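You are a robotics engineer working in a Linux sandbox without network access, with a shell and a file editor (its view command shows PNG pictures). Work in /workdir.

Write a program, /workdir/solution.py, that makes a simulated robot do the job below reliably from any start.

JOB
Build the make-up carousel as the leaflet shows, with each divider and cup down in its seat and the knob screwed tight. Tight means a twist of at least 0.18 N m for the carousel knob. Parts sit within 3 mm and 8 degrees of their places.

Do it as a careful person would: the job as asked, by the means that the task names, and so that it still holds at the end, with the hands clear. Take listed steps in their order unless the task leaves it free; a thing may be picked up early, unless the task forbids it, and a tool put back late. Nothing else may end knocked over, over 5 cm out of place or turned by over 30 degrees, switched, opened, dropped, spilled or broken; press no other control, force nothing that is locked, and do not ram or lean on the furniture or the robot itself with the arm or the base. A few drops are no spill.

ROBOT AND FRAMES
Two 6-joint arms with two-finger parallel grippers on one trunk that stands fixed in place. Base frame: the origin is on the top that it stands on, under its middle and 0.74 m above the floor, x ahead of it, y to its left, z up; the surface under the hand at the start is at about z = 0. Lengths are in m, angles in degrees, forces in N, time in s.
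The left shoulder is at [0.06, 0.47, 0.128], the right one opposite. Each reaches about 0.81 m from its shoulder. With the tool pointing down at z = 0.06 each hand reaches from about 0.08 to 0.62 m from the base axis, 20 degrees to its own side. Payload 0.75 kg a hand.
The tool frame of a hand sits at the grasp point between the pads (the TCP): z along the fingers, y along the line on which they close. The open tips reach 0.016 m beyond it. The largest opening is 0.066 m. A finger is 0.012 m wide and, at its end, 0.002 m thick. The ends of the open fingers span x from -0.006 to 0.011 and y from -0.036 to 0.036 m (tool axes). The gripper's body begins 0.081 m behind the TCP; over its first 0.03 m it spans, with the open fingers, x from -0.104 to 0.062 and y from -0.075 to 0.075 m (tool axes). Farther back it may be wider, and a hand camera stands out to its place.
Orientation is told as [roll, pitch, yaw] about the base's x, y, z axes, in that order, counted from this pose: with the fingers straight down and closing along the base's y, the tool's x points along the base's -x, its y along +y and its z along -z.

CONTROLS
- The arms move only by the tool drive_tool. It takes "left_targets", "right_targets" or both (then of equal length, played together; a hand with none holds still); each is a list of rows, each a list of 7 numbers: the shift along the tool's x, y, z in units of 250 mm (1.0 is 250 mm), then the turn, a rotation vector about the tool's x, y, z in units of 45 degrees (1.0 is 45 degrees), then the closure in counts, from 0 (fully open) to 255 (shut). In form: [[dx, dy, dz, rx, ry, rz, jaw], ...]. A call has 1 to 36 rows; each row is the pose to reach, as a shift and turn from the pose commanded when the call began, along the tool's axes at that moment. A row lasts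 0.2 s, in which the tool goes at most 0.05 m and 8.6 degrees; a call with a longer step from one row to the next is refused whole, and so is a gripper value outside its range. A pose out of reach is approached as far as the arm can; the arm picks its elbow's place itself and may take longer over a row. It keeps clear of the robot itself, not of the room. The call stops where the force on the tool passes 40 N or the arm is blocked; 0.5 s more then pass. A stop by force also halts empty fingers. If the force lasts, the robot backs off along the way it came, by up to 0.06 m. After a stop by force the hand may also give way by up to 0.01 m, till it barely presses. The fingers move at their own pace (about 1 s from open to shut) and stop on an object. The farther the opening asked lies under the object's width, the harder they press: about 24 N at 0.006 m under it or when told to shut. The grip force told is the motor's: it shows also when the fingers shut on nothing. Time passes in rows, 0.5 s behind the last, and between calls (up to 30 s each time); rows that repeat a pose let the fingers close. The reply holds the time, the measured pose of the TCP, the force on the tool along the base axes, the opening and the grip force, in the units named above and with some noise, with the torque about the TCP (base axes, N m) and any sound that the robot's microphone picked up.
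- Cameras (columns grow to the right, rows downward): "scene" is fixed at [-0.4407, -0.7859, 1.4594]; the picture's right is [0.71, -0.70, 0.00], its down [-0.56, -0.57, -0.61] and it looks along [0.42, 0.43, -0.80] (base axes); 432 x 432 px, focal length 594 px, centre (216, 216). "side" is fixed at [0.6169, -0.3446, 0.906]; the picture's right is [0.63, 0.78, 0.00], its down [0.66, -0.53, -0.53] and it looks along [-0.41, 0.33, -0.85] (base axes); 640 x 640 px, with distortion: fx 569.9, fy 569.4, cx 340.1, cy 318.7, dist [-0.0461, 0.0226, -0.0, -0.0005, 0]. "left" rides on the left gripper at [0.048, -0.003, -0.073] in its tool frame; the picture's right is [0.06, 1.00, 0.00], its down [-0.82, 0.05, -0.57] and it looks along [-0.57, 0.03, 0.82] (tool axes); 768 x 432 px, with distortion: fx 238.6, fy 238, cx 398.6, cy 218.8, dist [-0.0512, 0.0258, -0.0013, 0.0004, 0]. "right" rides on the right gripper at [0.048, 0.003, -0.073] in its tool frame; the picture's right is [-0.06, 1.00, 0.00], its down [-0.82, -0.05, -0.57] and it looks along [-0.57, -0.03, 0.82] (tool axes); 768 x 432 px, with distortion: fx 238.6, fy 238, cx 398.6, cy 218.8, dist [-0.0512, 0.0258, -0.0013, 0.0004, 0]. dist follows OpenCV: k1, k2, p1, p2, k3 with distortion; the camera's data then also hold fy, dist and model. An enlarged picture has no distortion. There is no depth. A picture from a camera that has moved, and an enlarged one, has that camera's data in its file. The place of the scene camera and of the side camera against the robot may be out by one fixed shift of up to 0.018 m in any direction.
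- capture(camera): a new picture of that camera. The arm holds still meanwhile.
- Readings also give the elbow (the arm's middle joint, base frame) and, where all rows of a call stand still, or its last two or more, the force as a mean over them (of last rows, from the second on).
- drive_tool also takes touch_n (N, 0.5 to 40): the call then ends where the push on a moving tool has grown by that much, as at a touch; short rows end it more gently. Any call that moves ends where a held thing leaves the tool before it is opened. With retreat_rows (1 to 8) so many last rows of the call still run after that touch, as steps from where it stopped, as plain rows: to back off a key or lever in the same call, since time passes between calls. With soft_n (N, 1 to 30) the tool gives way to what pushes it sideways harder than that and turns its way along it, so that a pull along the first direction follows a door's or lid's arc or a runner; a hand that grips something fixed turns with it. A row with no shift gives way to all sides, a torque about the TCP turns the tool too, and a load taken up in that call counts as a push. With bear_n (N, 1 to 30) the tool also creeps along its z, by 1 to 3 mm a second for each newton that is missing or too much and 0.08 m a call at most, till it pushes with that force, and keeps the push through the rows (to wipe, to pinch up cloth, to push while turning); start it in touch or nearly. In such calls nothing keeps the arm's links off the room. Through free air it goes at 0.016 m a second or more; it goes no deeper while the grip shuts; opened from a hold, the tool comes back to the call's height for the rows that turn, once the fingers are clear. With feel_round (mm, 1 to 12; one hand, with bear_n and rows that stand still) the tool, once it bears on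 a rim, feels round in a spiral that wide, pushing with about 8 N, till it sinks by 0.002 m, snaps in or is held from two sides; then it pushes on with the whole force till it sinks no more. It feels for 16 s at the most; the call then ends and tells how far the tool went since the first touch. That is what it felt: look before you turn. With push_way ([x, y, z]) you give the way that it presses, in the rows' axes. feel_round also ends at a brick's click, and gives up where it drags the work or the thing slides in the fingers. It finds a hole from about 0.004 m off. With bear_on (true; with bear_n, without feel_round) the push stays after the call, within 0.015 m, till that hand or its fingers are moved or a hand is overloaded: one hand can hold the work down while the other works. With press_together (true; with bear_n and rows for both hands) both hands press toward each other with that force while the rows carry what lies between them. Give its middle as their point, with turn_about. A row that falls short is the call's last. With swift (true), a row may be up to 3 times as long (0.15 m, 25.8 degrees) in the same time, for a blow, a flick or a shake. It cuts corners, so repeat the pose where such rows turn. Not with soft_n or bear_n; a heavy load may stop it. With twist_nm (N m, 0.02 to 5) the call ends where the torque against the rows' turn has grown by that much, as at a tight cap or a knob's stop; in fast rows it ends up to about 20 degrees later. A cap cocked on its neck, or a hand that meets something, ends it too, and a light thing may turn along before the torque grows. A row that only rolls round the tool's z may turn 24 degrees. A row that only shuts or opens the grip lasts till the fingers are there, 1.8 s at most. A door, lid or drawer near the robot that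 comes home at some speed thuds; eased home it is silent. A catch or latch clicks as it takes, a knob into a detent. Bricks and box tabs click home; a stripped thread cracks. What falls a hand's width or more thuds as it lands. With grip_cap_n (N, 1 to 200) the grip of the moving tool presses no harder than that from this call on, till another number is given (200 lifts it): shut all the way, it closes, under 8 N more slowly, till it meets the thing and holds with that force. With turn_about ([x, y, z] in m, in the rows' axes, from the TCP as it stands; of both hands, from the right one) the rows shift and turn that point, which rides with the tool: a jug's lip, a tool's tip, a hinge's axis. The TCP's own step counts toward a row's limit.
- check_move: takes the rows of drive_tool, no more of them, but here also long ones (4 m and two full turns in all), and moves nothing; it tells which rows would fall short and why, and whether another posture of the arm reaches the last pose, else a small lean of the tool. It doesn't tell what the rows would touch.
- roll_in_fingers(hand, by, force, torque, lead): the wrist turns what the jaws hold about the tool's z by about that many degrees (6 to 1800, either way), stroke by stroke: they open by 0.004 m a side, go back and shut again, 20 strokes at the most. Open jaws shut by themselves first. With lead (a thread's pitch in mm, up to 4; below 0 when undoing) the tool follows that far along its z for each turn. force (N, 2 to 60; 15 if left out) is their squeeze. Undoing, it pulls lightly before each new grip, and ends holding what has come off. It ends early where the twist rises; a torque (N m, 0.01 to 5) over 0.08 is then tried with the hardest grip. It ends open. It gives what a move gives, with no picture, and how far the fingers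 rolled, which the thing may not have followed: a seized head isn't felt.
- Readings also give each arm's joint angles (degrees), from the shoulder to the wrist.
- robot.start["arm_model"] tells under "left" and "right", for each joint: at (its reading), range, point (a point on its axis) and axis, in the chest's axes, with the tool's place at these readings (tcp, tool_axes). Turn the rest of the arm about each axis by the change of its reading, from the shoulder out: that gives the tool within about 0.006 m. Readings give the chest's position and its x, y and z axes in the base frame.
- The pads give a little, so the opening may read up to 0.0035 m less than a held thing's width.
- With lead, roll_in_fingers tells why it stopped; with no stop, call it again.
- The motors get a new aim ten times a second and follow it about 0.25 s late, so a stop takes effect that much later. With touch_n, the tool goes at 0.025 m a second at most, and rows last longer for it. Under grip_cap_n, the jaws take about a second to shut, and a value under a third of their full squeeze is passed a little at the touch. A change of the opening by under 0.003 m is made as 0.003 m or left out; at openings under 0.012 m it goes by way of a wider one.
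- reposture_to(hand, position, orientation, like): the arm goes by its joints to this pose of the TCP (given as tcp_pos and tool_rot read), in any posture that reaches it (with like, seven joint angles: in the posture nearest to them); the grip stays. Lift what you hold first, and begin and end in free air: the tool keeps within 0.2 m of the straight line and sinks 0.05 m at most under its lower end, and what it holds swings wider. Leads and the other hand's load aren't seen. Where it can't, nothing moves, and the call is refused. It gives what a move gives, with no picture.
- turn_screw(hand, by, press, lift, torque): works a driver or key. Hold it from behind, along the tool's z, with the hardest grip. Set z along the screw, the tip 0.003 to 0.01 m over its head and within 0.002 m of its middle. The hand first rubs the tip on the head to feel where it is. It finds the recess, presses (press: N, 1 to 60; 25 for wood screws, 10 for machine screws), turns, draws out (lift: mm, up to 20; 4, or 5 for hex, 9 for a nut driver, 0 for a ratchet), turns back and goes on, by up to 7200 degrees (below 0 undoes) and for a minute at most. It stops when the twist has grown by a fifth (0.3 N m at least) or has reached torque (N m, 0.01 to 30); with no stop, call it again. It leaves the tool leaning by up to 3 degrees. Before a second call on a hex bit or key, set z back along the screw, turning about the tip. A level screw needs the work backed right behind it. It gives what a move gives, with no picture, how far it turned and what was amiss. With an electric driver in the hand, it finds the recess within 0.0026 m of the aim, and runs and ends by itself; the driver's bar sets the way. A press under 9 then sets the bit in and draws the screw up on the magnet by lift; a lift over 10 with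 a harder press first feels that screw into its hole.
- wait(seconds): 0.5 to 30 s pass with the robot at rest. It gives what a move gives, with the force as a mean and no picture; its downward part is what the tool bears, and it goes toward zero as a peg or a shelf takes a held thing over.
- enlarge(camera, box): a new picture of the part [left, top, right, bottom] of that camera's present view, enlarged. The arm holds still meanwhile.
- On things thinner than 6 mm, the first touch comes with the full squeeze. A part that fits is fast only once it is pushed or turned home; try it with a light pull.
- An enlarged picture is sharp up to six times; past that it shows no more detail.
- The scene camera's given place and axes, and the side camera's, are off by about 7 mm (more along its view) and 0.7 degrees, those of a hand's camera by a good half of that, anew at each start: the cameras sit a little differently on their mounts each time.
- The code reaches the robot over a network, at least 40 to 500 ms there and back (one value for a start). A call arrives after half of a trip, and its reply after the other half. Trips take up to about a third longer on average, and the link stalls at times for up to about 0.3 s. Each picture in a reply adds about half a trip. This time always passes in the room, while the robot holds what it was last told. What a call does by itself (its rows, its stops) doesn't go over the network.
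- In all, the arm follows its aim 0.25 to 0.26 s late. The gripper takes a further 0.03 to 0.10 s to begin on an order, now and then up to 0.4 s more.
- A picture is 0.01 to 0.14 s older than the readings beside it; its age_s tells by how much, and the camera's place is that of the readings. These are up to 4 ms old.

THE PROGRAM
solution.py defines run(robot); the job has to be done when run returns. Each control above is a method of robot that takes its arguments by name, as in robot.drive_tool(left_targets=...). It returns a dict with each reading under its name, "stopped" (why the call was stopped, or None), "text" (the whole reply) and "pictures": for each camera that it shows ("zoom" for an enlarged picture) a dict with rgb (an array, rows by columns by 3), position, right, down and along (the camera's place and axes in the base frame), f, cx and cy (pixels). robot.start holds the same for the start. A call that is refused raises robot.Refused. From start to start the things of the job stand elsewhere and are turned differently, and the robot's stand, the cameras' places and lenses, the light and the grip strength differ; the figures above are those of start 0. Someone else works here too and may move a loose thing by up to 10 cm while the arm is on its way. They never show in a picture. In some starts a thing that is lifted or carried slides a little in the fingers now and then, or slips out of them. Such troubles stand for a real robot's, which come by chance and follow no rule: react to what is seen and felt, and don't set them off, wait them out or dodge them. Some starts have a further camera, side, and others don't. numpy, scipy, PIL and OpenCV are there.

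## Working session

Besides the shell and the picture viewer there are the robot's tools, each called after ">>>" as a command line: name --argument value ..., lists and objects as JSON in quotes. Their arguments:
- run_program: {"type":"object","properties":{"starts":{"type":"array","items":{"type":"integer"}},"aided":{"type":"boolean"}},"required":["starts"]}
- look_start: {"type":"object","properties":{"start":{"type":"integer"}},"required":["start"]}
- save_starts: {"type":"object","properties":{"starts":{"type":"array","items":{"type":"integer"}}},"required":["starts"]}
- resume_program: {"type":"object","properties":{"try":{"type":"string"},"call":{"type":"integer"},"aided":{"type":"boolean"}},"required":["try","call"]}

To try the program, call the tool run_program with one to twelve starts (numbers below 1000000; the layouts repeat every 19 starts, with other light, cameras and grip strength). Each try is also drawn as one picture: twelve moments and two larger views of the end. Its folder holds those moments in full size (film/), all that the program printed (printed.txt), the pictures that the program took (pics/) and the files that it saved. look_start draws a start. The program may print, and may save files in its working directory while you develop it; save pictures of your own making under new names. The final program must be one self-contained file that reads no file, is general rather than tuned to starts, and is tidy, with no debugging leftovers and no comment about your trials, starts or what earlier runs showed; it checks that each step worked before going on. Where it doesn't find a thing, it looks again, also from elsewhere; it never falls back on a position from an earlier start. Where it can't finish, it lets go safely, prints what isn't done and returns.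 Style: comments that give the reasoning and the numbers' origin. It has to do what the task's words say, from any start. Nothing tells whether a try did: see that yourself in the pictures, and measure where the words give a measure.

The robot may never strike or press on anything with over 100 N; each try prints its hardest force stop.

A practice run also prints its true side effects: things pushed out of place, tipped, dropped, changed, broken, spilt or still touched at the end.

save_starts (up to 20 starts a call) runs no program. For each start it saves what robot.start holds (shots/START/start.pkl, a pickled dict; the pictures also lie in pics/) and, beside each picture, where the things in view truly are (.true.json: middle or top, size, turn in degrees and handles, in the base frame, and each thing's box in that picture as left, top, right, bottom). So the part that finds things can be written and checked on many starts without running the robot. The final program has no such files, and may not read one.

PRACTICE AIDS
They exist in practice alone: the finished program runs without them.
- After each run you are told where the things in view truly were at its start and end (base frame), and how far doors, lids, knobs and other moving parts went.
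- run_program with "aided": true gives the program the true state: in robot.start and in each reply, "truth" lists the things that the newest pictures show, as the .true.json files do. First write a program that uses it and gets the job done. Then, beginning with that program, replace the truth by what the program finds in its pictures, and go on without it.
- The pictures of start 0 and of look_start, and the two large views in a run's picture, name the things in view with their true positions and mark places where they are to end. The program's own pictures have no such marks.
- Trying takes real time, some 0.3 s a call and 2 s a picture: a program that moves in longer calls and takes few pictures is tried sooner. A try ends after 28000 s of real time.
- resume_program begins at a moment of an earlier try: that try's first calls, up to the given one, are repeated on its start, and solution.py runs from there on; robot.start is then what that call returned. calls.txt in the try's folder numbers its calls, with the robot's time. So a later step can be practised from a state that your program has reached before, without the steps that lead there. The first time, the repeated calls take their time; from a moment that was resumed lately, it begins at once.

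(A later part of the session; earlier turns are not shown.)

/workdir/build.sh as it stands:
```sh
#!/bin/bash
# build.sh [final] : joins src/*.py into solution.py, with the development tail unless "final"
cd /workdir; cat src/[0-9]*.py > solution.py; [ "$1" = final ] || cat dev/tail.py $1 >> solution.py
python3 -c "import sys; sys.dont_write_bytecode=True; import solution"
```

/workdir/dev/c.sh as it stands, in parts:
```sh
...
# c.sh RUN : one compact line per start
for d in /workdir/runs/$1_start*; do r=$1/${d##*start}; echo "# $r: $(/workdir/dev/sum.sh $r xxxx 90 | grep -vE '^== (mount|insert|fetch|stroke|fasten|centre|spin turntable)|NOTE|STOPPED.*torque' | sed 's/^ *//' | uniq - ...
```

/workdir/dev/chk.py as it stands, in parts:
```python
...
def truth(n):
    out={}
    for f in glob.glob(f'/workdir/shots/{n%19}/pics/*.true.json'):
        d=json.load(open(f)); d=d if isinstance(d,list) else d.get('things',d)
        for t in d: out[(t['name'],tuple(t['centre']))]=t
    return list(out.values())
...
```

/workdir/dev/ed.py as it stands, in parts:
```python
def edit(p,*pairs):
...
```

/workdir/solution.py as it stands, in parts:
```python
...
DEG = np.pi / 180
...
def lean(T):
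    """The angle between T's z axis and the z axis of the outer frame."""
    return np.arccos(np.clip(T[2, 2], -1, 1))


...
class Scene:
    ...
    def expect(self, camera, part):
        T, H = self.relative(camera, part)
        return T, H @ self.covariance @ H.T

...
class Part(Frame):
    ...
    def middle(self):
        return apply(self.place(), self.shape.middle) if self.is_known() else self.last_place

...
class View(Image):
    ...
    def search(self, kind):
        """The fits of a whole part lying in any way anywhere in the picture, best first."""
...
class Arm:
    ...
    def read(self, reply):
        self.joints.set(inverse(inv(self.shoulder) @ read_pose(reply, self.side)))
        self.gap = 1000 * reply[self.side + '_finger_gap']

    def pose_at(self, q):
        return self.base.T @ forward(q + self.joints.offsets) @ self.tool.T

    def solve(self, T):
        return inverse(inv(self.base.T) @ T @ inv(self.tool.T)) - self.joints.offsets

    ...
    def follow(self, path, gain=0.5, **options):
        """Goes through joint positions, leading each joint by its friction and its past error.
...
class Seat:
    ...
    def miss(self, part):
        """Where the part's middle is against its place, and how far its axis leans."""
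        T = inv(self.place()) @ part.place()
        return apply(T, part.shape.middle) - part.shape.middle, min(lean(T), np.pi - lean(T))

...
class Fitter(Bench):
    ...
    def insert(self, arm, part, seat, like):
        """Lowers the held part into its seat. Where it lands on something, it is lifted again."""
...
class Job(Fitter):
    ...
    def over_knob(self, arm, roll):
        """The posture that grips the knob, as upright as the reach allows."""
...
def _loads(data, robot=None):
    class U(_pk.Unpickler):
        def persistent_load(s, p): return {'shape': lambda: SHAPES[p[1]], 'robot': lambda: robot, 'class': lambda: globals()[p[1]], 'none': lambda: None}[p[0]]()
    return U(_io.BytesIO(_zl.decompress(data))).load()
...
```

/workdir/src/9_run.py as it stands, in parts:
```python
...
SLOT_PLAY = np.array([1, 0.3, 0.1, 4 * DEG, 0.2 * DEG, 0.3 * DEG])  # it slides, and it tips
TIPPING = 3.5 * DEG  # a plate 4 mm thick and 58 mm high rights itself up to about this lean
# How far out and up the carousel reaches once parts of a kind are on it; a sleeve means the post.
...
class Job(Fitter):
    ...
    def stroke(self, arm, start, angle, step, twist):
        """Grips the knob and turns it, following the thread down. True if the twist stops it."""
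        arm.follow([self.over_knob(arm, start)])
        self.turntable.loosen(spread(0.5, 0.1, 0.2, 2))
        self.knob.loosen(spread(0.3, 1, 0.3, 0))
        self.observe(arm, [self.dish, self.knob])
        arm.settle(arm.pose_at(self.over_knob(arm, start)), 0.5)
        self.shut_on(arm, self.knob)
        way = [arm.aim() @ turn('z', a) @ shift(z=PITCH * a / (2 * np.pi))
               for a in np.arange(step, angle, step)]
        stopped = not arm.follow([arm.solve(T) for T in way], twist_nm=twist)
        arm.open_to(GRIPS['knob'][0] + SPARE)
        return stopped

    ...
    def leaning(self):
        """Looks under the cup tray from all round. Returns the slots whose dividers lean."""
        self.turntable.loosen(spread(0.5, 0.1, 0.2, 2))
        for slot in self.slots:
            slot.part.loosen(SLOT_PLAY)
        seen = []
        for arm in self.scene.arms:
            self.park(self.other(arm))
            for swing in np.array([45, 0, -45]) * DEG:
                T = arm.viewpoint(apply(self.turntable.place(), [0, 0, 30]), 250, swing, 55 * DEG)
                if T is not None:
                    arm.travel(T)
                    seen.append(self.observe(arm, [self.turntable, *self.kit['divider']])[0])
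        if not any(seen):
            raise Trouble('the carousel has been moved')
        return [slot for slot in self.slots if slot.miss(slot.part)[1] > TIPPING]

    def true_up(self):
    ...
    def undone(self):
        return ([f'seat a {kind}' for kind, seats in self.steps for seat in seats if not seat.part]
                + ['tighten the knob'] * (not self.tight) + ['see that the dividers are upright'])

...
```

```bash
cd /workdir && awk '/== fasten call/{f=1} f' runs/050_start128/dev.log | grep -v "move\|jaw" | tail -90 | cut -c1-170
```

```text
-- view 295 right f=625 call 1409 cpu 279
   match dish 0.74 n=184 d [-0.01  0.04  0.   -0.06 -0.06 -0.15] sd [0.78 0.78 0.48 0.41 0.42 2.06]
   match knob 0.84 n=105 d [-0.08 -0.01 -0.99  0.03  0.07  0.  ] sd [0.59 0.56 1.21 0.54 0.54 0.48]
   STOPPED 1422 stopped in row 23 (right hand): the torque grew by the amount asked; the commanded pose is now the measured one
   NOTE 1422 {'stopped in row 23 (right hand)': 'the torque grew by the amount asked; the commanded pose is now the measured one'}
== stroke 1423 True 0.1 q [ 62.  41.  44.  -2.  91. -56.] [-0.08  0.02 -5.91]
-- view 296 right f=608 call 1425 cpu 280
   match dish 0.76 n=167 d [ 0.01 -0.17 -0.23  0.13  0.41 -0.18] sd [0.87 0.87 0.55 0.43 0.43 2.06]
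   match knob 0.84 n=92 d [-0.06 -0.04 -0.45 -0.01  0.15 -0.  ] sd [0.6  0.57 1.24 0.55 0.55 0.52]
== stroke 1429 False 0.28 q [62. 41. 44. -2. 91. 31.] [-0.06  0.02 -6.29]
-- view 297 right f=610 call 1431 cpu 280
   match dish 0.75 n=166 d [-0.8  -0.39 -0.12  0.16  0.26 -1.73] sd [0.78 0.78 0.51 0.42 0.42 2.07]
   match knob 0.85 n=92 d [ 0.01  0.03 -0.02  0.04  0.14 -0.  ] sd [0.58 0.58 1.19 0.55 0.55 0.53]
   STOPPED 1435 stopped in row 9 (right hand): the torque grew by the amount asked; the commanded pose is now the measured one
   NOTE 1435 {'stopped in row 9 (right hand)': 'the torque grew by the amount asked; the commanded pose is now the measured one'}
== stroke 1436 True 0.28 q [63. 41. 43. -2. 92.  5.] [-0.1   0.05 -6.29]
-- view 298 left f=397 call 1438 cpu 280
   match turntable 0.67 n=290 d [-0.01 -0.37 -0.1   0.06  0.12 -0.15] sd [1.24 1.26 0.5  0.45 0.44 2.08]
   match turntable 0.61 n=302 d [-0.01  0.45 -1.33  1.03  0.22 -0.24] sd [5.15 5.16 5.03 5.02 5.02 5.42]
   match turntable 0.54 n=284 d [-0.13  2.5  -0.24  0.59  0.06  6.79] sd [5.15 5.16 5.03 5.02 5.02 5.42]
   match turntable 0.61 n=323 d [ 1.11 -0.63 -1.38  0.47 -0.3   0.68] sd [1.59 1.61 1.12 1.09 1.09 2.31]
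== leaning call 1448
-- view 299 left f=408 call 1454 cpu 282
   match turntable 0.72 n=329 d [-0.65  0.4  -0.26  0.08  0.28 -0.33] sd [0.81 0.86 0.61 0.4  0.4  2.04]
   match turntable 0.72 n=329 d [-0.07  0.03  0.01  0.    0.04  1.  ] sd [1.29 1.32 1.17 1.08 1.08 2.27]
   match divider 0.74 n=39 d [ 0.64 -0.07  0.16  1.05  0.04 -0.14] sd [1.13 0.65 0.67 4.02 0.56 0.51]
   match divider 0.79 n=44 d [ 0.03  0.26 -0.41  2.18 -0.3  -0.13] sd [1.15 0.59 0.65 4.02 0.54 0.51]
-- view 300 left f=409 call 1457 cpu 283
   match turntable 0.72 n=267 d [ 0.27  0.96 -0.13  0.08 -0.07  0.2 ] sd [0.67 0.64 0.56 0.34 0.34 0.36]
   match turntable 0.72 n=269 d [-0.03  0.05 -0.02  0.07  0.02  1.04] sd [1.2  1.19 1.15 1.06 1.06 1.06]
   match divider 0.74 n=34 d [ 0.02  0.13  0.03 -0.65  0.03 -0.11] sd [0.54 0.59 0.64 1.52 0.45 0.49]
   match divider 0.74 n=33 d [ 0.25  0.12 -0.35 -0.2  -0.03 -0.19] sd [0.74 0.55 0.59 0.56 0.5  0.41]
-- view 301 left f=412 call 1460 cpu 283
   match turntable 0.66 n=346 d [ 0.01  0.52  0.34  0.08 -0.03  0.08] sd [0.64 0.61 0.57 0.33 0.33 0.34]
   match turntable 0.67 n=348 d [ 0.02  0.77  0.14  0.34 -0.03  0.09] sd [5.04 5.04 5.03 5.01 5.01 5.01]
   match turntable 0.67 n=348 d [-0. -0. -0. -0.  0.  0.] sd [5.04 5.04 5.03 5.01 5.01 5.01]
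   match turntable 0.64 n=342 d [-0.    0.13 -0.01  0.08  0.04  0.35] sd [1.19 1.17 1.15 1.05 1.05 1.06]
   match divider 0.73 n=44 d [-0.01  0.02 -0.05  0.15 -0.05 -0.06] sd [0.53 0.55 0.59 0.8  0.43 0.47]
   match divider 0.67 n=27 d [ 0.37  0.17 -0.03 -1.88 -0.02 -0.06] sd [1.12 0.62 0.67 4.02 0.55 0.49]
   match divider 0.75 n=47 d [ 1.97 -3.95  0.79  1.6   0.47  0.85] sd [5.12 5.04 5.04 6.42 5.03 5.02]
   match divider 0.74 n=47 d [ 0.11 -0.61  0.34 -0.74 -0.17 -0.27] sd [5.12 5.04 5.04 6.42 5.03 5.02]
   match divider 0.61 n=26 d [ 0.09 -0.2  -0.13  0.23  0.26  0.13] sd [0.53 0.56 0.57 0.56 0.45 0.4 ]
   match divider 0.68 n=34 d [ 1.92  2.26 -0.38 -1.69  1.08 -4.48] sd [5.03 5.03 5.03 5.03 5.02 5.02]
   match divider 0.68 n=38 d [-0.15  1.   -0.36 -3.51  1.42  2.33] sd [5.03 5.03 5.03 5.03 5.02 5.02]
-- view 302 right f=412 call 1465 cpu 285
   match turntable 0.69 n=290 d [-0.31  1.    0.29 -0.04 -0.11  0.05] sd [0.63 0.62 0.58 0.33 0.33 0.33]
   match turntable 0.64 n=289 d [-0.14  0.26 -0.55  0.4   0.02 -0.07] sd [1.18 1.18 1.16 1.05 1.05 1.05]
   match divider 0.62 n=42 d [ 0.04 -0.12  0.28  1.26  0.18 -0.07] sd [0.54 0.61 0.67 1.8  0.52 0.49]
   match divider 0.65 n=40 d [ 0.99 -4.77 -2.3   3.53  1.2   6.72] sd [5.03 5.04 5.04 5.32 5.03 5.02]
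   match divider 0.71 n=40 d [ 0.24 -2.01 -1.33  1.07  0.3   3.79] sd [5.03 5.04 5.04 5.32 5.03 5.02]
   match divider 0.76 n=43 d [0.55 0.05 0.15 0.01 0.1  0.12] sd [1.14 0.58 0.66 4.02 0.55 0.5 ]
-- view 303 right f=404 call 1468 cpu 286
   match turntable 0.65 n=262 d [ 3.5  -1.51 -0.88 -0.24 -0.32 -0.21] sd [0.59 0.58 0.54 0.32 0.32 0.32]
   match turntable 0.66 n=262 d [ 3.66 -1.51 -1.21 -0.44 -0.43 -0.35] sd [5.04 5.03 5.03 5.01 5.01 5.01]
   match turntable 0.67 n=260 d [-0.01 -0.    0.09  0.05  0.01  0.02] sd [5.04 5.03 5.03 5.01 5.01 5.01]
   match turntable 0.66 n=258 d [ 0.14 -0.04 -0.27 -0.19 -0.08 -1.06] sd [1.16 1.16 1.14 1.05 1.05 1.05]
   SURPRISE turntable
   match divider 0.75 n=36 d [ 0.09 -0.   -0.02  0.23 -0.1  -0.03] sd [0.74 0.57 0.66 0.69 0.51 0.44]
-- view 304 right f=418 call 1471 cpu 288
   match turntable 0.67 n=292 d [-4.16  2.3   1.03  0.24  0.46  0.25] sd [0.7  0.73 0.71 0.36 0.35 0.36]
   match turntable 0.66 n=293 d [-4.26  2.3   1.23  0.34  0.43  0.23] sd [5.05 5.05 5.05 5.01 5.01 5.01]
   match turntable 0.66 n=292 d [-0.02 -0.03 -0.03 -0.03  0.02  0.01] sd [5.05 5.05 5.05 5.01 5.01 5.01]
   match turntable 0.68 n=292 d [ 0.45 -0.67 -0.89 -0.04  0.09 -0.92] sd [1.22 1.24 1.23 1.06 1.06 1.06]
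   SURPRISE turntable
   match divider 0.80 n=43 d [-0.03 -0.1   0.13  0.22 -0.17  0.02] sd [0.65 0.56 0.59 0.48 0.48 0.42]
   match divider 0.70 n=44 d [-0.1   0.21  0.26 -0.08  0.17  0.1 ] sd [0.54 0.58 0.59 0.54 0.44 0.42]
== LEAN az -16 [-0.76  0.03 -0.06] 0.6 sd 1.1 true [0]
== LEAN az 74 [-0.82  0.04 -0.05] 0.2 sd 0.3 true [0]
== LEAN az 164 [-0.27 -0.08  0.77] 0.3 sd 0.4 true [0]
== LEAN az -106 [-0.39 -0.29 -0.11] 0.1 sd 0.3 true [0]
== built call 1471
left off [-1.56  0.34  0.32  3.01 -2.11  3.46] mount [-0.24  3.61  1.16 -0.13  0.11  0.16] sd [0.22 0.26 0.23] base [-6.36  2.68  1.8   0.27 -0.41 -0.01]
right off [-0.94  0.07 -0.23  1.61  3.76  0.23] mount [ 1.09  0.11 -3.15 -0.21  0.17  0.03] sd [0.24 0.21 0.18] base [-0.13  0.58  0.39  0.01  0.06 -0.01]
PART foot [301.22 -28.51  24.69] lean 0.5 yaw 2
PART turntable [298.76 -28.57  97.63] lean 0.2 yaw -16
PART cup tray [298.78 -28.62  98.71] lean 0.3 yaw 164
PART cup [273.86  15.32 114.35] lean 0.2 yaw -106
PART cup [255.62 -52.71 114.47] lean 0.4 yaw -16
PART cup [323.34 -71.92 114.12] lean 0.4 yaw -2
PART cup [342.97  -4.29 113.9 ] lean 0.0 yaw -30
PART dish [298.83 -28.55 150.67] lean 0.3 yaw -108
PART knob [299.   -28.51 173.88] lean 0.2 yaw 10
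PART divider [311.97  18.74  56.51] lean 0.4 yaw -106
PART divider [345.96 -41.99  56.38] lean 0.6 yaw 164
PART divider [284.77 -76.23  56.61] lean 0.3 yaw 74
PART divider [250.77 -14.93  57.61] lean 0.5 yaw -16
PART ring [301.31 -28.63  19.66] lean 0.5 yaw 62
PART sleeve [298.31 -28.54  71.64] lean 0.4 yaw 74
PART sleeve [299.11 -28.52 125.68] lean 0.1 yaw -14
cpu 289
```

```bash
cd /workdir && awk '/== stroke 1388/{f=1} /== stroke 1431/{f=0} f' runs/050_start127/dev.log | cut -c1-170; grep -E "^\((1385|1386|1387|1407|1408|1409|1410|1411|1419|1420|1430|1436|1446|1502|1503|1507|1508|1509)," runs/050_start127/rec.txt | python3 -c "
import sys
for l in sys.stdin:
    c,n,k,r=eval(l); print(c,k,'R',r['right_tcp_pos'],r['right_tool_rot'],'F',r['right_force'],'M',r['right_moment'],'L',r['left_force'],r['left_moment'])"; grep " off " runs/050_start127/dev.log
```

```text
== stroke 1388 False 0.1 q [ 53.  56.  15.   3. 110. 147.] [-0.26  0.21 -3.34]
   move 1390 right n=1 at [388.  -35.2 189.5] err [ 0.29 -0.51 -0.9 ] F [-5.2, -6.2, -4.9] gap 42.1 
-- view 288 right f=561 call 1391 cpu 279
   match dish 0.76 n=173 d [ 0.7   0.71  0.08  0.08 -0.07  2.77] sd [0.78 0.78 0.49 0.42 0.42 2.07]
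   match knob 0.85 n=105 d [-0.28  0.1  -0.94 -0.31 -0.29 -0.  ] sd [0.6  0.57 1.19 0.54 0.54 0.63]
   move 1392 right n=1 at [388.7 -35.5 189.6] err [ 0.55 -0.16 -0.13] F [1.4, 2.4, 0.6] gap 42.1 
   move 1393 right n=1 at [388.8 -35.6 189.6] err [ 0.65 -0.27 -0.13] F [0.6, 2.3, 0.0] gap 42.1 
   move 1394 right n=1 at [388.8 -35.6 189.7] err [ 0.67 -0.28 -0.01] F [0.9, 1.2, 1.0] gap 42.1 
   move 1395 right n=1 at [388.9 -35.6 189.8] err [ 0.76 -0.27  0.09] F [-2.8, -3.2, -3.0] gap 42.1 
   move 1396 right n=1 at [388.9 -35.6 189.8] err [ 0.77 -0.28  0.08] F [4.3, 6.2, 3.8] gap 42.1 
   move 1397 right n=1 at [388.9 -35.6 189.9] err [ 0.77 -0.28  0.18] F [-3.5, -3.7, -2.3] gap 42.1 
   move 1398 right n=1 at [387.6 -35.8 190.2] err [-0.54 -0.46  0.41] F [-5.2, -4.9, -3.5] gap 42.1 
   move 1399 right n=1 at [388.  -35.3 194.5] err [-0.14  0.04  4.75] F [-7.5, -9.9, -4.5] gap 42.1 
   jaw 1400 right 0.0 -> 28.4 grip 24.2
   move 1402 right n=69 at [388.5 -36.  193.1] err [ 0.34 -0.68  4.14] F [8.9, 11.5, 5.5] gap 28.1 
   jaw 1403 right 42.0 -> 42.1 grip 0.1
== stroke 1403 False 0.1 q [ 53.  57.  14.   3. 110. 147.] [-0.26  0.03 -4.01]
   move 1405 right n=1 at [388.4 -36.  184.7] err [ 0.26 -0.7  -5.03] F [-4.5, -5.3, -4.3] gap 42.1 
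-- view 289 right f=541 call 1406 cpu 279
   match dish 0.76 n=164 d [-0.01  0.19  0.25  0.1  -0.13  0.36] sd [0.78 0.78 0.48 0.42 0.42 2.1 ]
   match knob 0.85 n=106 d [-0.05 -0.   -1.02 -0.03 -0.03 -0.  ] sd [0.59 0.56 1.19 0.54 0.54 0.6 ]
   move 1407 right n=1 at [388.3 -34.8 182.5] err [ 0.07  0.46 -6.42] F [4.6, 4.5, -0.5] gap 42.1 
   jaw 1408 right 0.0 -> 27.0 grip 24.1
   STOPPED 1410 stopped in row 25 (right hand): the torque grew by the amount asked; the commanded pose is now the measured one
   NOTE 1410 {'stopped in row 25 (right hand)': 'the torque grew by the amount asked; the commanded pose is now the measured one'}
   move 1410 right n=69 at [384.5 -33.  187. ] err [-3.79  2.27 -1.05] F [4.1, 5.5, 4.8] gap 26.6 
   jaw 1411 right 42.0 -> 41.8 grip 0.1
== stroke 1411 True 0.1 q [ 53.  57.  14.   4. 110. 103.] [-0.23  0.05 -4.89]
   move 1412 right n=1 at [390.  -35.  187.7] err [ 1.78  0.35 -1.21] F [-7.9, -10.5, -4.3] gap 41.8 
-- view 290 right f=556 call 1413 cpu 280
   match dish 0.32 n=167 d [ 2.09  3.99  0.13 -0.34  0.16  0.29] sd [0.87 0.88 0.55 0.43 0.43 2.09]
   match dish 0.71 n=175 d [ 4.44  4.62  0.5  -1.65  0.37 -6.38] sd [5.08 5.08 5.03 5.02 5.02 5.42]
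   match dish 0.71 n=175 d [ 0.   -0.    0.   -0.03  0.02 -0.04] sd [5.08 5.08 5.03 5.02 5.02 5.42]
   SURPRISE dish
   match knob 0.81 n=104 d [-0.73 -0.06 -1.3  -0.37  0.76  0.01] sd [0.67 0.59 1.31 0.67 0.66 0.52]
   move 1414 right n=1 at [395.4 -39.8 181.3] err [ 1.38 -0.07 -6.79] F [11.3, 13.8, 4.0] gap 41.8 
   move 1415 right n=1 at [394.7 -40.8 185. ] err [ 0.66 -1.03 -3.08] F [-2.2, -0.9, -4.0] gap 41.8 
   move 1416 right n=1 at [395.3 -40.5 185.2] err [ 1.3  -0.76 -2.84] F [2.3, 1.8, -2.5] gap 41.8 
   move 1417 right n=1 at [394.9 -40.5 187.2] err [ 0.9  -0.74 -0.82] F [4.8, 2.3, -2.1] gap 41.8 
   move 1418 right n=1 at [393.8 -39.6 188.1] err [-0.24  0.1   0.06] F [4.0, 4.7, 0.0] gap 41.8 
   jaw 1419 right 0.0 -> 28.1 grip 24.4
   move 1420 right n=31 at [393.3 -39.2 188.5] err [-0.73  0.5   0.52] F [9.5, 13.7, 3.7] gap 28.1 
   jaw 1421 right 42.0 -> 42.1 grip 0.0
== stroke 1421 False 0.28 q [ 52.  57.  15.   3. 110.  31.] [-0.07 -0.3  -6.26]
   move 1422 right n=1 at [392.9 -39.  191.5] err [-1.06  0.74  3.4 ] F [9.0, 11.8, 4.5] gap 42.1 
-- view 291 right f=574 call 1423 cpu 280
   match dish 0.71 n=188 d [-0.21 -0.59 -0.34  0.43 -0.21 -0.11] sd [0.83 0.83 0.65 0.48 0.49 2.07]
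   match knob 0.86 n=97 d [-0.37 -0.03 -0.24 -0.23  0.14 -0.  ] sd [0.6  0.57 1.19 0.55 0.55 0.49]
   move 1424 right n=1 at [392.5 -39.6 192.4] err [-0.54  0.04  4.76] F [-8.3, -9.9, -4.4] gap 42.1 
   move 1425 right n=1 at [392.6 -39.1 190. ] err [-0.44  0.53  2.34] F [0.8, 1.4, 2.2] gap 42.1 
   move 1426 right n=1 at [393.  -38.6 182.3] err [-0.08  1.03 -5.34] F [8.7, 10.0, 3.7] gap 42.1 
   move 1427 right n=1 at [392.3 -39.3 183.7] err [-0.8   0.25 -3.96] F [-4.5, -5.5, -4.0] gap 42.1 
   move 1428 right n=1 at [393.  -39.9 188.3] err [-0.03 -0.3   0.63] F [6.0, 8.5, 3.2] gap 42.1 
   jaw 1429 right 0.0 -> 28.1 grip 24.0
   move 1430 right n=31 at [393.2 -40.1 186.6] err [ 0.14 -0.47 -0.97] F [4.0, 5.6, 1.5] gap 28.1 
   jaw 1431 right 42.0 -> 42.1 grip 0.0
1385 {} R [0.3767, -0.0355, 0.1898] [-2.2, -2.8, -156.2] F [10.0, 13.3, 4.8] M [-0.15, 0.2, 0.01] L [0.8, -0.1, 0.2] [-0.03, 0.0, 0.01]
1386 {'twist_nm': 0.1} R [0.3755, -0.036, 0.1897] [3.4, 1.5, 49.4] F [12.1, 14.8, 6.0] M [-0.12, 0.24, 0.06] L [0.5, 1.0, 1.1] [0.03, -0.09, 0.0]
1387 {'twist_nm': 0.1} R [0.3743, -0.0372, 0.192] [-3.4, 0.8, -92.4] F [-2.5, -1.6, -8.1] M [0.07, -0.07, 0.09] L [1.0, -1.4, 2.1] [0.01, -0.11, -0.02]
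1407 {} R [0.3768, -0.0362, 0.1849] [-2.2, -3.5, -156.1] F [4.6, 4.5, -0.5] M [0.01, -0.1, -0.07] L [0.4, -0.1, 1.2] [0.03, -0.02, 0.04]
1408 {} R [0.3773, -0.0365, 0.1852] [-2.0, -3.3, -156.1] F [1.2, 2.7, 0.2] M [0.23, -0.14, -0.06] L [0.2, -0.7, 1.0] [0.01, -0.08, 0.02]
1409 {'twist_nm': 0.1} R [0.3745, -0.035, 0.1883] [3.6, 2.1, 49.7] F [10.2, 14.2, 2.5] M [-0.23, 0.23, 0.0] L [1.5, -0.3, 0.4] [0.05, -0.07, 0.0]
1410 {'twist_nm': 0.1} R [0.373, -0.0344, 0.1894] [-2.2, 3.2, -49.5] F [4.1, 5.5, 4.8] M [-0.1, 0.29, -0.02] L [0.9, -0.9, -0.8] [0.04, 0.03, 0.04]
1411 {} R [0.3723, -0.034, 0.1908] [-2.2, 3.5, -49.0] F [-8.2, -9.9, -5.7] M [0.13, -0.16, -0.03] L [-0.1, 0.6, -1.2] [-0.02, 0.07, -0.04]
1419 {} R [0.3821, -0.0409, 0.1908] [3.4, 1.3, 52.7] F [2.5, 2.1, -0.1] M [0.2, -0.1, 0.07] L [0.3, -0.2, -0.2] [-0.06, 0.06, -0.05]
1420 {'twist_nm': 0.28} R [0.3817, -0.0405, 0.1907] [2.2, 2.6, 22.6] F [9.5, 13.7, 3.7] M [-0.09, 0.13, 0.06] L [0.2, -0.4, -0.3] [-0.02, 0.06, -0.08]
1430 {'twist_nm': 0.28} R [0.3816, -0.0413, 0.1889] [2.1, 3.1, 22.1] F [4.0, 5.6, 1.5] M [-0.16, 0.01, 0.04] L [0.9, -0.7, -1.8] [-0.04, 0.03, -0.09]
1436 {'twist_nm': 0.24} R [0.3802, -0.0396, 0.1903] [2.2, 2.9, 23.0] F [2.0, 2.7, -5.2] M [0.13, -0.03, 0.02] L [-0.2, -1.5, -0.2] [-0.08, 0.11, -0.04]
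1446 {'twist_nm': 0.2} R [0.3816, -0.0416, 0.1926] [2.4, 2.7, 22.4] F [-0.2, -1.3, -0.5] M [0.01, -0.1, 0.04] L [0.8, -0.8, 0.1] [-0.05, 0.05, -0.1]
1502 {} R [0.3802, -0.0411, 0.1886] [-2.2, -3.4, -156.7] F [-2.6, -3.4, -2.1] M [0.14, -0.08, -0.02] L [-0.6, -0.2, 1.7] [0.07, -0.01, -0.05]
1503 {'twist_nm': 0.1} R [0.3795, -0.0415, 0.1887] [-0.3, -3.9, 170.8] F [-9.2, -12.1, -3.1] M [0.32, -0.13, -0.03] L [-0.8, 1.8, 0.0] [-0.11, 0.0, 0.04]
1507 {} R [0.3791, -0.0427, 0.1846] [3.4, 2.0, 53.3] F [12.3, 15.6, 4.4] M [-0.11, 0.1, 0.03] L [0.0, 0.5, -0.7] [-0.05, 0.02, 0.02]
1508 {} R [0.3785, -0.0436, 0.1866] [3.4, 2.0, 53.0] F [-6.8, -8.5, -5.5] M [0.22, -0.13, 0.06] L [0.4, 0.8, 0.3] [-0.01, 0.0, -0.01]
1509 {'twist_nm': 0.28} R [0.3779, -0.0429, 0.1879] [2.5, 3.4, 31.5] F [-9.5, -12.9, -3.6] M [0.24, -0.15, -0.02] L [-1.0, 1.2, -0.4] [-0.08, 0.09, 0.03]
left off [ 0.03 -0.33 -0.05 -0.7  -0.76  0.85] mount [ 2.55 -0.97 -1.76 -0.24 -0.21 -0.19] sd [0.23 0.24 0.18] base [11.88 -4.09 -0.24 -0.04  0.34 -0.  ]
right off [ 0.87  0.09 -0.07 -3.39 -1.8  -4.57] mount [ 2.28  0.89  4.59  0.18 -0.46 -0.12] sd [0.2  0.19 0.16] base [ 5.35 -2.39  0.43 -0.29 -0.09  0.01]
```

```bash
cd /workdir && cat > dev/rock.py <<'E'
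# how far the carousel is rocked while the knob is turned, with the elbow and the hand's lean
import sys,re,glob,numpy as np
sys.path.insert(0,'/workdir'); sys.dont_write_bytecode=True
import solution as S
from solution import *
for d in sorted(sum((glob.glob('/workdir/runs/%s_start*'%r) for r in sys.argv[1:]),[])):
    log=open(d+'/dev.log').read(); c0=int(re.search(r'== fasten call (\d+)',log)[1])
    st=re.findall(r'== stroke (\d+) (\w+) ([\d.]+) q \[(.*?)\] \[(.*?)\]',log); c1=int(st[-1][0])
    T=[(int(l.split()[0]),eval(re.search(r'\[.*\]',l)[0]),float(re.search(r'tilt (\S+)',l)[1])) for l in open(d+'/truth.txt') if 'ring dish' in l]
    T=[t for t in T if c0<t[0]<=c1]
    _,job=S._loads(open(f'{d}/s/m{c0}.pkl','rb').read())
    side='left' if float(st[0][3].split()[0])<0 else 'right'; arm=getattr(job,side)
    q=job.over_knob(arm,0)
    print(d[-11:],side[0],job.knob.middle()[:2].round(),'elbow %.0f'%(q[2]/DEG),'hand lean %.1f'%(180-lean(arm.pose_at(q))/DEG),'max tilt',max(t[2] for t in T),'max z',max(t[1][2] for t in T),' '.join(f"{s[1][0]}{s[3].split()[-1][:-1]}" if s[2]=='0.1' else f"[{s[1][0]}{s[3].split()[-1][:-1]}]" for s in st[4:]))
E
python3 dev/rock.py 043 044 047 050
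```

```text
043_start62 l [317.  75.] elbow 53 hand lean 0.0 max tilt 1.0 max z 151 F147 F147 F147 T-56 [T17]
043_start72 l [317.  71.] elbow 53 hand lean 0.0 max tilt 1.0 max z 151 F147 F147 F147 T-35 [T19]
043_start73 r [293. -11.] elbow 34 hand lean 0.0 max tilt 1.0 max z 152 F146 F147 F147 T-60 [T17]
043_start74 l [275.  35.] elbow 47 hand lean 0.0 max tilt 0.0 max z 151 F147 F147 F147 T-62 [T16]
043_start75 l [275.  33.] elbow 47 hand lean 0.0 max tilt 1.0 max z 152 F147 F147 F147 T-64 [T19]
043_start76 l [325.  29.] elbow 31 hand lean 0.0 max tilt 1.0 max z 152 F147 F147 F147 T-46 [T24]
043_start77 l [250.  72.] elbow 65 hand lean 0.0 max tilt 0.0 max z 152 F147 F147 F147 T-63 [T18]
043_start78 l [253.  36.] elbow 55 hand lean 0.0 max tilt 0.0 max z 151 F147 F147 F147 T-2 [T17]
043_start79 l [261.  34.] elbow 54 hand lean 0.0 max tilt 1.0 max z 151 F147 F147 F147 T-6 [T16]
043_start80 l [351.  22.] elbow 25 hand lean 0.0 max tilt 1.0 max z 152 F147 F147 F147 T-60 [T9]
043_start81 l [317.  75.] elbow 52 hand lean 0.0 max tilt 1.0 max z 152 F147 F147 F147 T34 [T13]
043_start82 r [314. -13.] elbow 28 hand lean 0.0 max tilt 1.0 max z 153 F147 F147 F147 T-66 [T20]
044_start83 r [324. -18.] elbow 30 hand lean 0.0 max tilt 1.0 max z 155 F146 F147 F146 T-61 [T25]
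044_start84 l [258.  37.] elbow 52 hand lean 0.0 max tilt 1.0 max z 152 F147 F147 F147 T-68 [T23]
044_start85 l [323.  32.] elbow 35 hand lean 0.0 max tilt 1.0 max z 153 F147 F147 F147 T23 [T1]
044_start86 r [327. -19.] elbow 29 hand lean 0.0 max tilt 1.0 max z 152 F147 F147 F147 T-17 [T21]
044_start87 l [221.  47.] elbow 59 hand lean 0.0 max tilt 1.0 max z 152 F147 F147 F147 T-66 [T15]
044_start88 l [329.  77.] elbow 52 hand lean 0.0 max tilt 1.0 max z 152 F147 F146 F147 T0 [T16]
044_start89 r [386. -32.] elbow 13 hand lean 1.5 max tilt 3.0 max z 156 F147 F147 F147 T23 [T7]
044_start90 r [299. -28.] elbow 42 hand lean 0.0 max tilt 0.0 max z 152 F147 F147 F147 F147 T-60 [T14]
044_start91 l [254.  58.] elbow 61 hand lean 0.0 max tilt 1.0 max z 151 F147 F147 F147 T-50 [T19]
044_start92 r [290. -10.] elbow 34 hand lean 0.0 max tilt 0.0 max z 151 F147 F146 F147 T67 [T9]
044_start93 l [276.  33.] elbow 47 hand lean 0.0 max tilt 1.0 max z 153 F146 F147 F147 T28 [T4]
044_start94 l [276.  34.] elbow 47 hand lean 0.0 max tilt 1.0 max z 151 F147 F147 F147 F147 T-64 [T26]
47_start100 l [317.  72.] elbow 52 hand lean 0.0 max tilt 1.0 max z 152 F147 F147 F146 T-27 [T20]
47_start101 r [313. -13.] elbow 28 hand lean 0.0 max tilt 1.0 max z 155 F147 F147 F147 T-26 [T27]
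47_start102 r [325. -20.] elbow 30 hand lean 0.0 max tilt 1.0 max z 152 F146 F146 F147 T-37 [T18]
47_start103 l [257.  37.] elbow 52 hand lean 0.0 max tilt 1.0 max z 151 F146 F147 F146 T-66 [T28]
47_start104 l [322.  34.] elbow 35 hand lean 0.0 max tilt 1.0 max z 152 F146 F147 F146 F147 T-61 [T22]
47_start105 r [325. -17.] elbow 29 hand lean 0.0 max tilt 1.0 max z 152 F147 F147 F147 T-28 [T21]
47_start106 l [224.  47.] elbow 58 hand lean 0.0 max tilt 1.0 max z 151 F147 F147 F147 T-47 [T22]
047_start95 l [326.  29.] elbow 31 hand lean 0.0 max tilt 1.0 max z 154 F147 F147 F147 T98 [T23]
047_start96 l [248.  72.] elbow 65 hand lean 0.0 max tilt 0.0 max z 152 F147 F147 F147 T-49 [T16]
047_start97 l [253.  39.] elbow 56 hand lean 0.0 max tilt 1.0 max z 152 F147 F147 F147 T-62 [T21]
047_start98 l [258.  36.] elbow 54 hand lean 0.0 max tilt 1.0 max z 151 F147 F147 F147 T-63 [T25]
047_start99 l [353.  19.] elbow 25 hand lean 0.0 max tilt 1.0 max z 153 F147 F147 F147 T-0 [T18]
50_start119 l [317.  76.] elbow 53 hand lean 0.0 max tilt 0.0 max z 152 F147 F147 F147 T-60 [T18]
50_start120 r [316. -13.] elbow 28 hand lean 0.0 max tilt 1.0 max z 153 F147 F147 F147 F147 T-61 [T19]
50_start121 r [326. -19.] elbow 29 hand lean 0.0 max tilt 1.0 max z 153 F146 F146 F147 T34 [T13]
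50_start122 l [257.  37.] elbow 53 hand lean 0.0 max tilt 1.0 max z 152 F147 F147 F146 T-61 [T16]
50_start123 l [322.  34.] elbow 35 hand lean 0.0 max tilt 0.0 max z 152 F146 F146 F146 T62 [T14]
50_start124 r [327. -20.] elbow 29 hand lean 0.0 max tilt 1.0 max z 153 F147 F147 F146 T65 [T11]
50_start125 l [226.  48.] elbow 59 hand lean 0.0 max tilt 1.0 max z 151 F146 F147 F147 T-64 [T20]
50_start126 l [328.  76.] elbow 52 hand lean 0.0 max tilt 1.0 max z 151 F147 F147 F147 F147 T-62 [T21]
50_start127 r [389. -34.] elbow 14 hand lean 1.3 max tilt 4.0 max z 157 F147 F147 T103 [F31] [F31] [F31] [F31] T-118 [T22]
50_start128 r [300. -30.] elbow 42 hand lean 0.0 max tilt 1.0 max z 152 F147 F147 F146 T-56 [F31] [T5]
50_start129 l [318.  69.] elbow 52 hand lean 0.0 max tilt 1.0 max z 152 F146 F147 F147 T-64 [T21]
50_start130 r [293. -10.] elbow 34 hand lean 0.0 max tilt 1.0 max z 153 F146 F147 F147 T-59 [T25]
```

```bash
cd /workdir && cat > /tmp/e.py <<'E'
import sys; sys.path.insert(0,'/workdir/dev'); from ed import edit
edit('src/9_run.py',
('''        stopped = not arm.follow([arm.solve(T) for T in way], twist_nm=twist)
''','''        # Correcting what is left of the arm's error would now drag or lift the carousel.
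        stopped = not arm.follow([arm.solve(T) for T in way], gain=0, twist_nm=twist)
'''),
("TIPPING = 3.5 * DEG  # a plate 4 mm thick and 58 mm high rights itself up to about this lean",
 "TIPPING = np.arctan(4 / 58)  # by its thickness and height, a divider rights itself up to this lean"),
("Returns the slots whose dividers lean.","Returns the slots whose dividers may lean."),
('''        return [slot for slot in self.slots if slot.miss(slot.part)[1] > TIPPING]
''','''        doubts = [self.scene.expect(self.turntable, slot.part)[1][3, 3]**0.5 for slot in self.slots]
        return [slot for slot, doubt in zip(self.slots, doubts)
                if slot.miss(slot.part)[1] + doubt > TIPPING]
'''))
E
python3 /tmp/e.py; ./build.sh; awk 'length>100' src/*.py; python3 - <<'E'
import sys; sys.path.insert(0,'/workdir'); sys.dont_write_bytecode=True
import solution as S, numpy as np
from solution import *
for r,c in ('121',1627),('127',1681),('122',1343):
    _,job=S._loads(open(f'/workdir/runs/050_start{r}/s/m{c}.pkl','rb').read())
    print([round(job.scene.expect(job.turntable,s.part)[1][3,3]**.5/DEG,2) for s in job.slots], TIPPING/DEG, job.undone())
E
```

```text
[np.float64(0.32), np.float64(0.33), np.float64(1.16), np.float64(0.33)] 3.945186229037563 ['see that the dividers are upright']
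[np.float64(0.33), np.float64(1.09), np.float64(0.31), np.float64(0.24)] 3.945186229037563 ['see that the dividers are upright']
[np.float64(1.11), np.float64(0.3), np.float64(0.42), np.float64(0.32)] 3.945186229037563 ['see that the dividers are upright']
```

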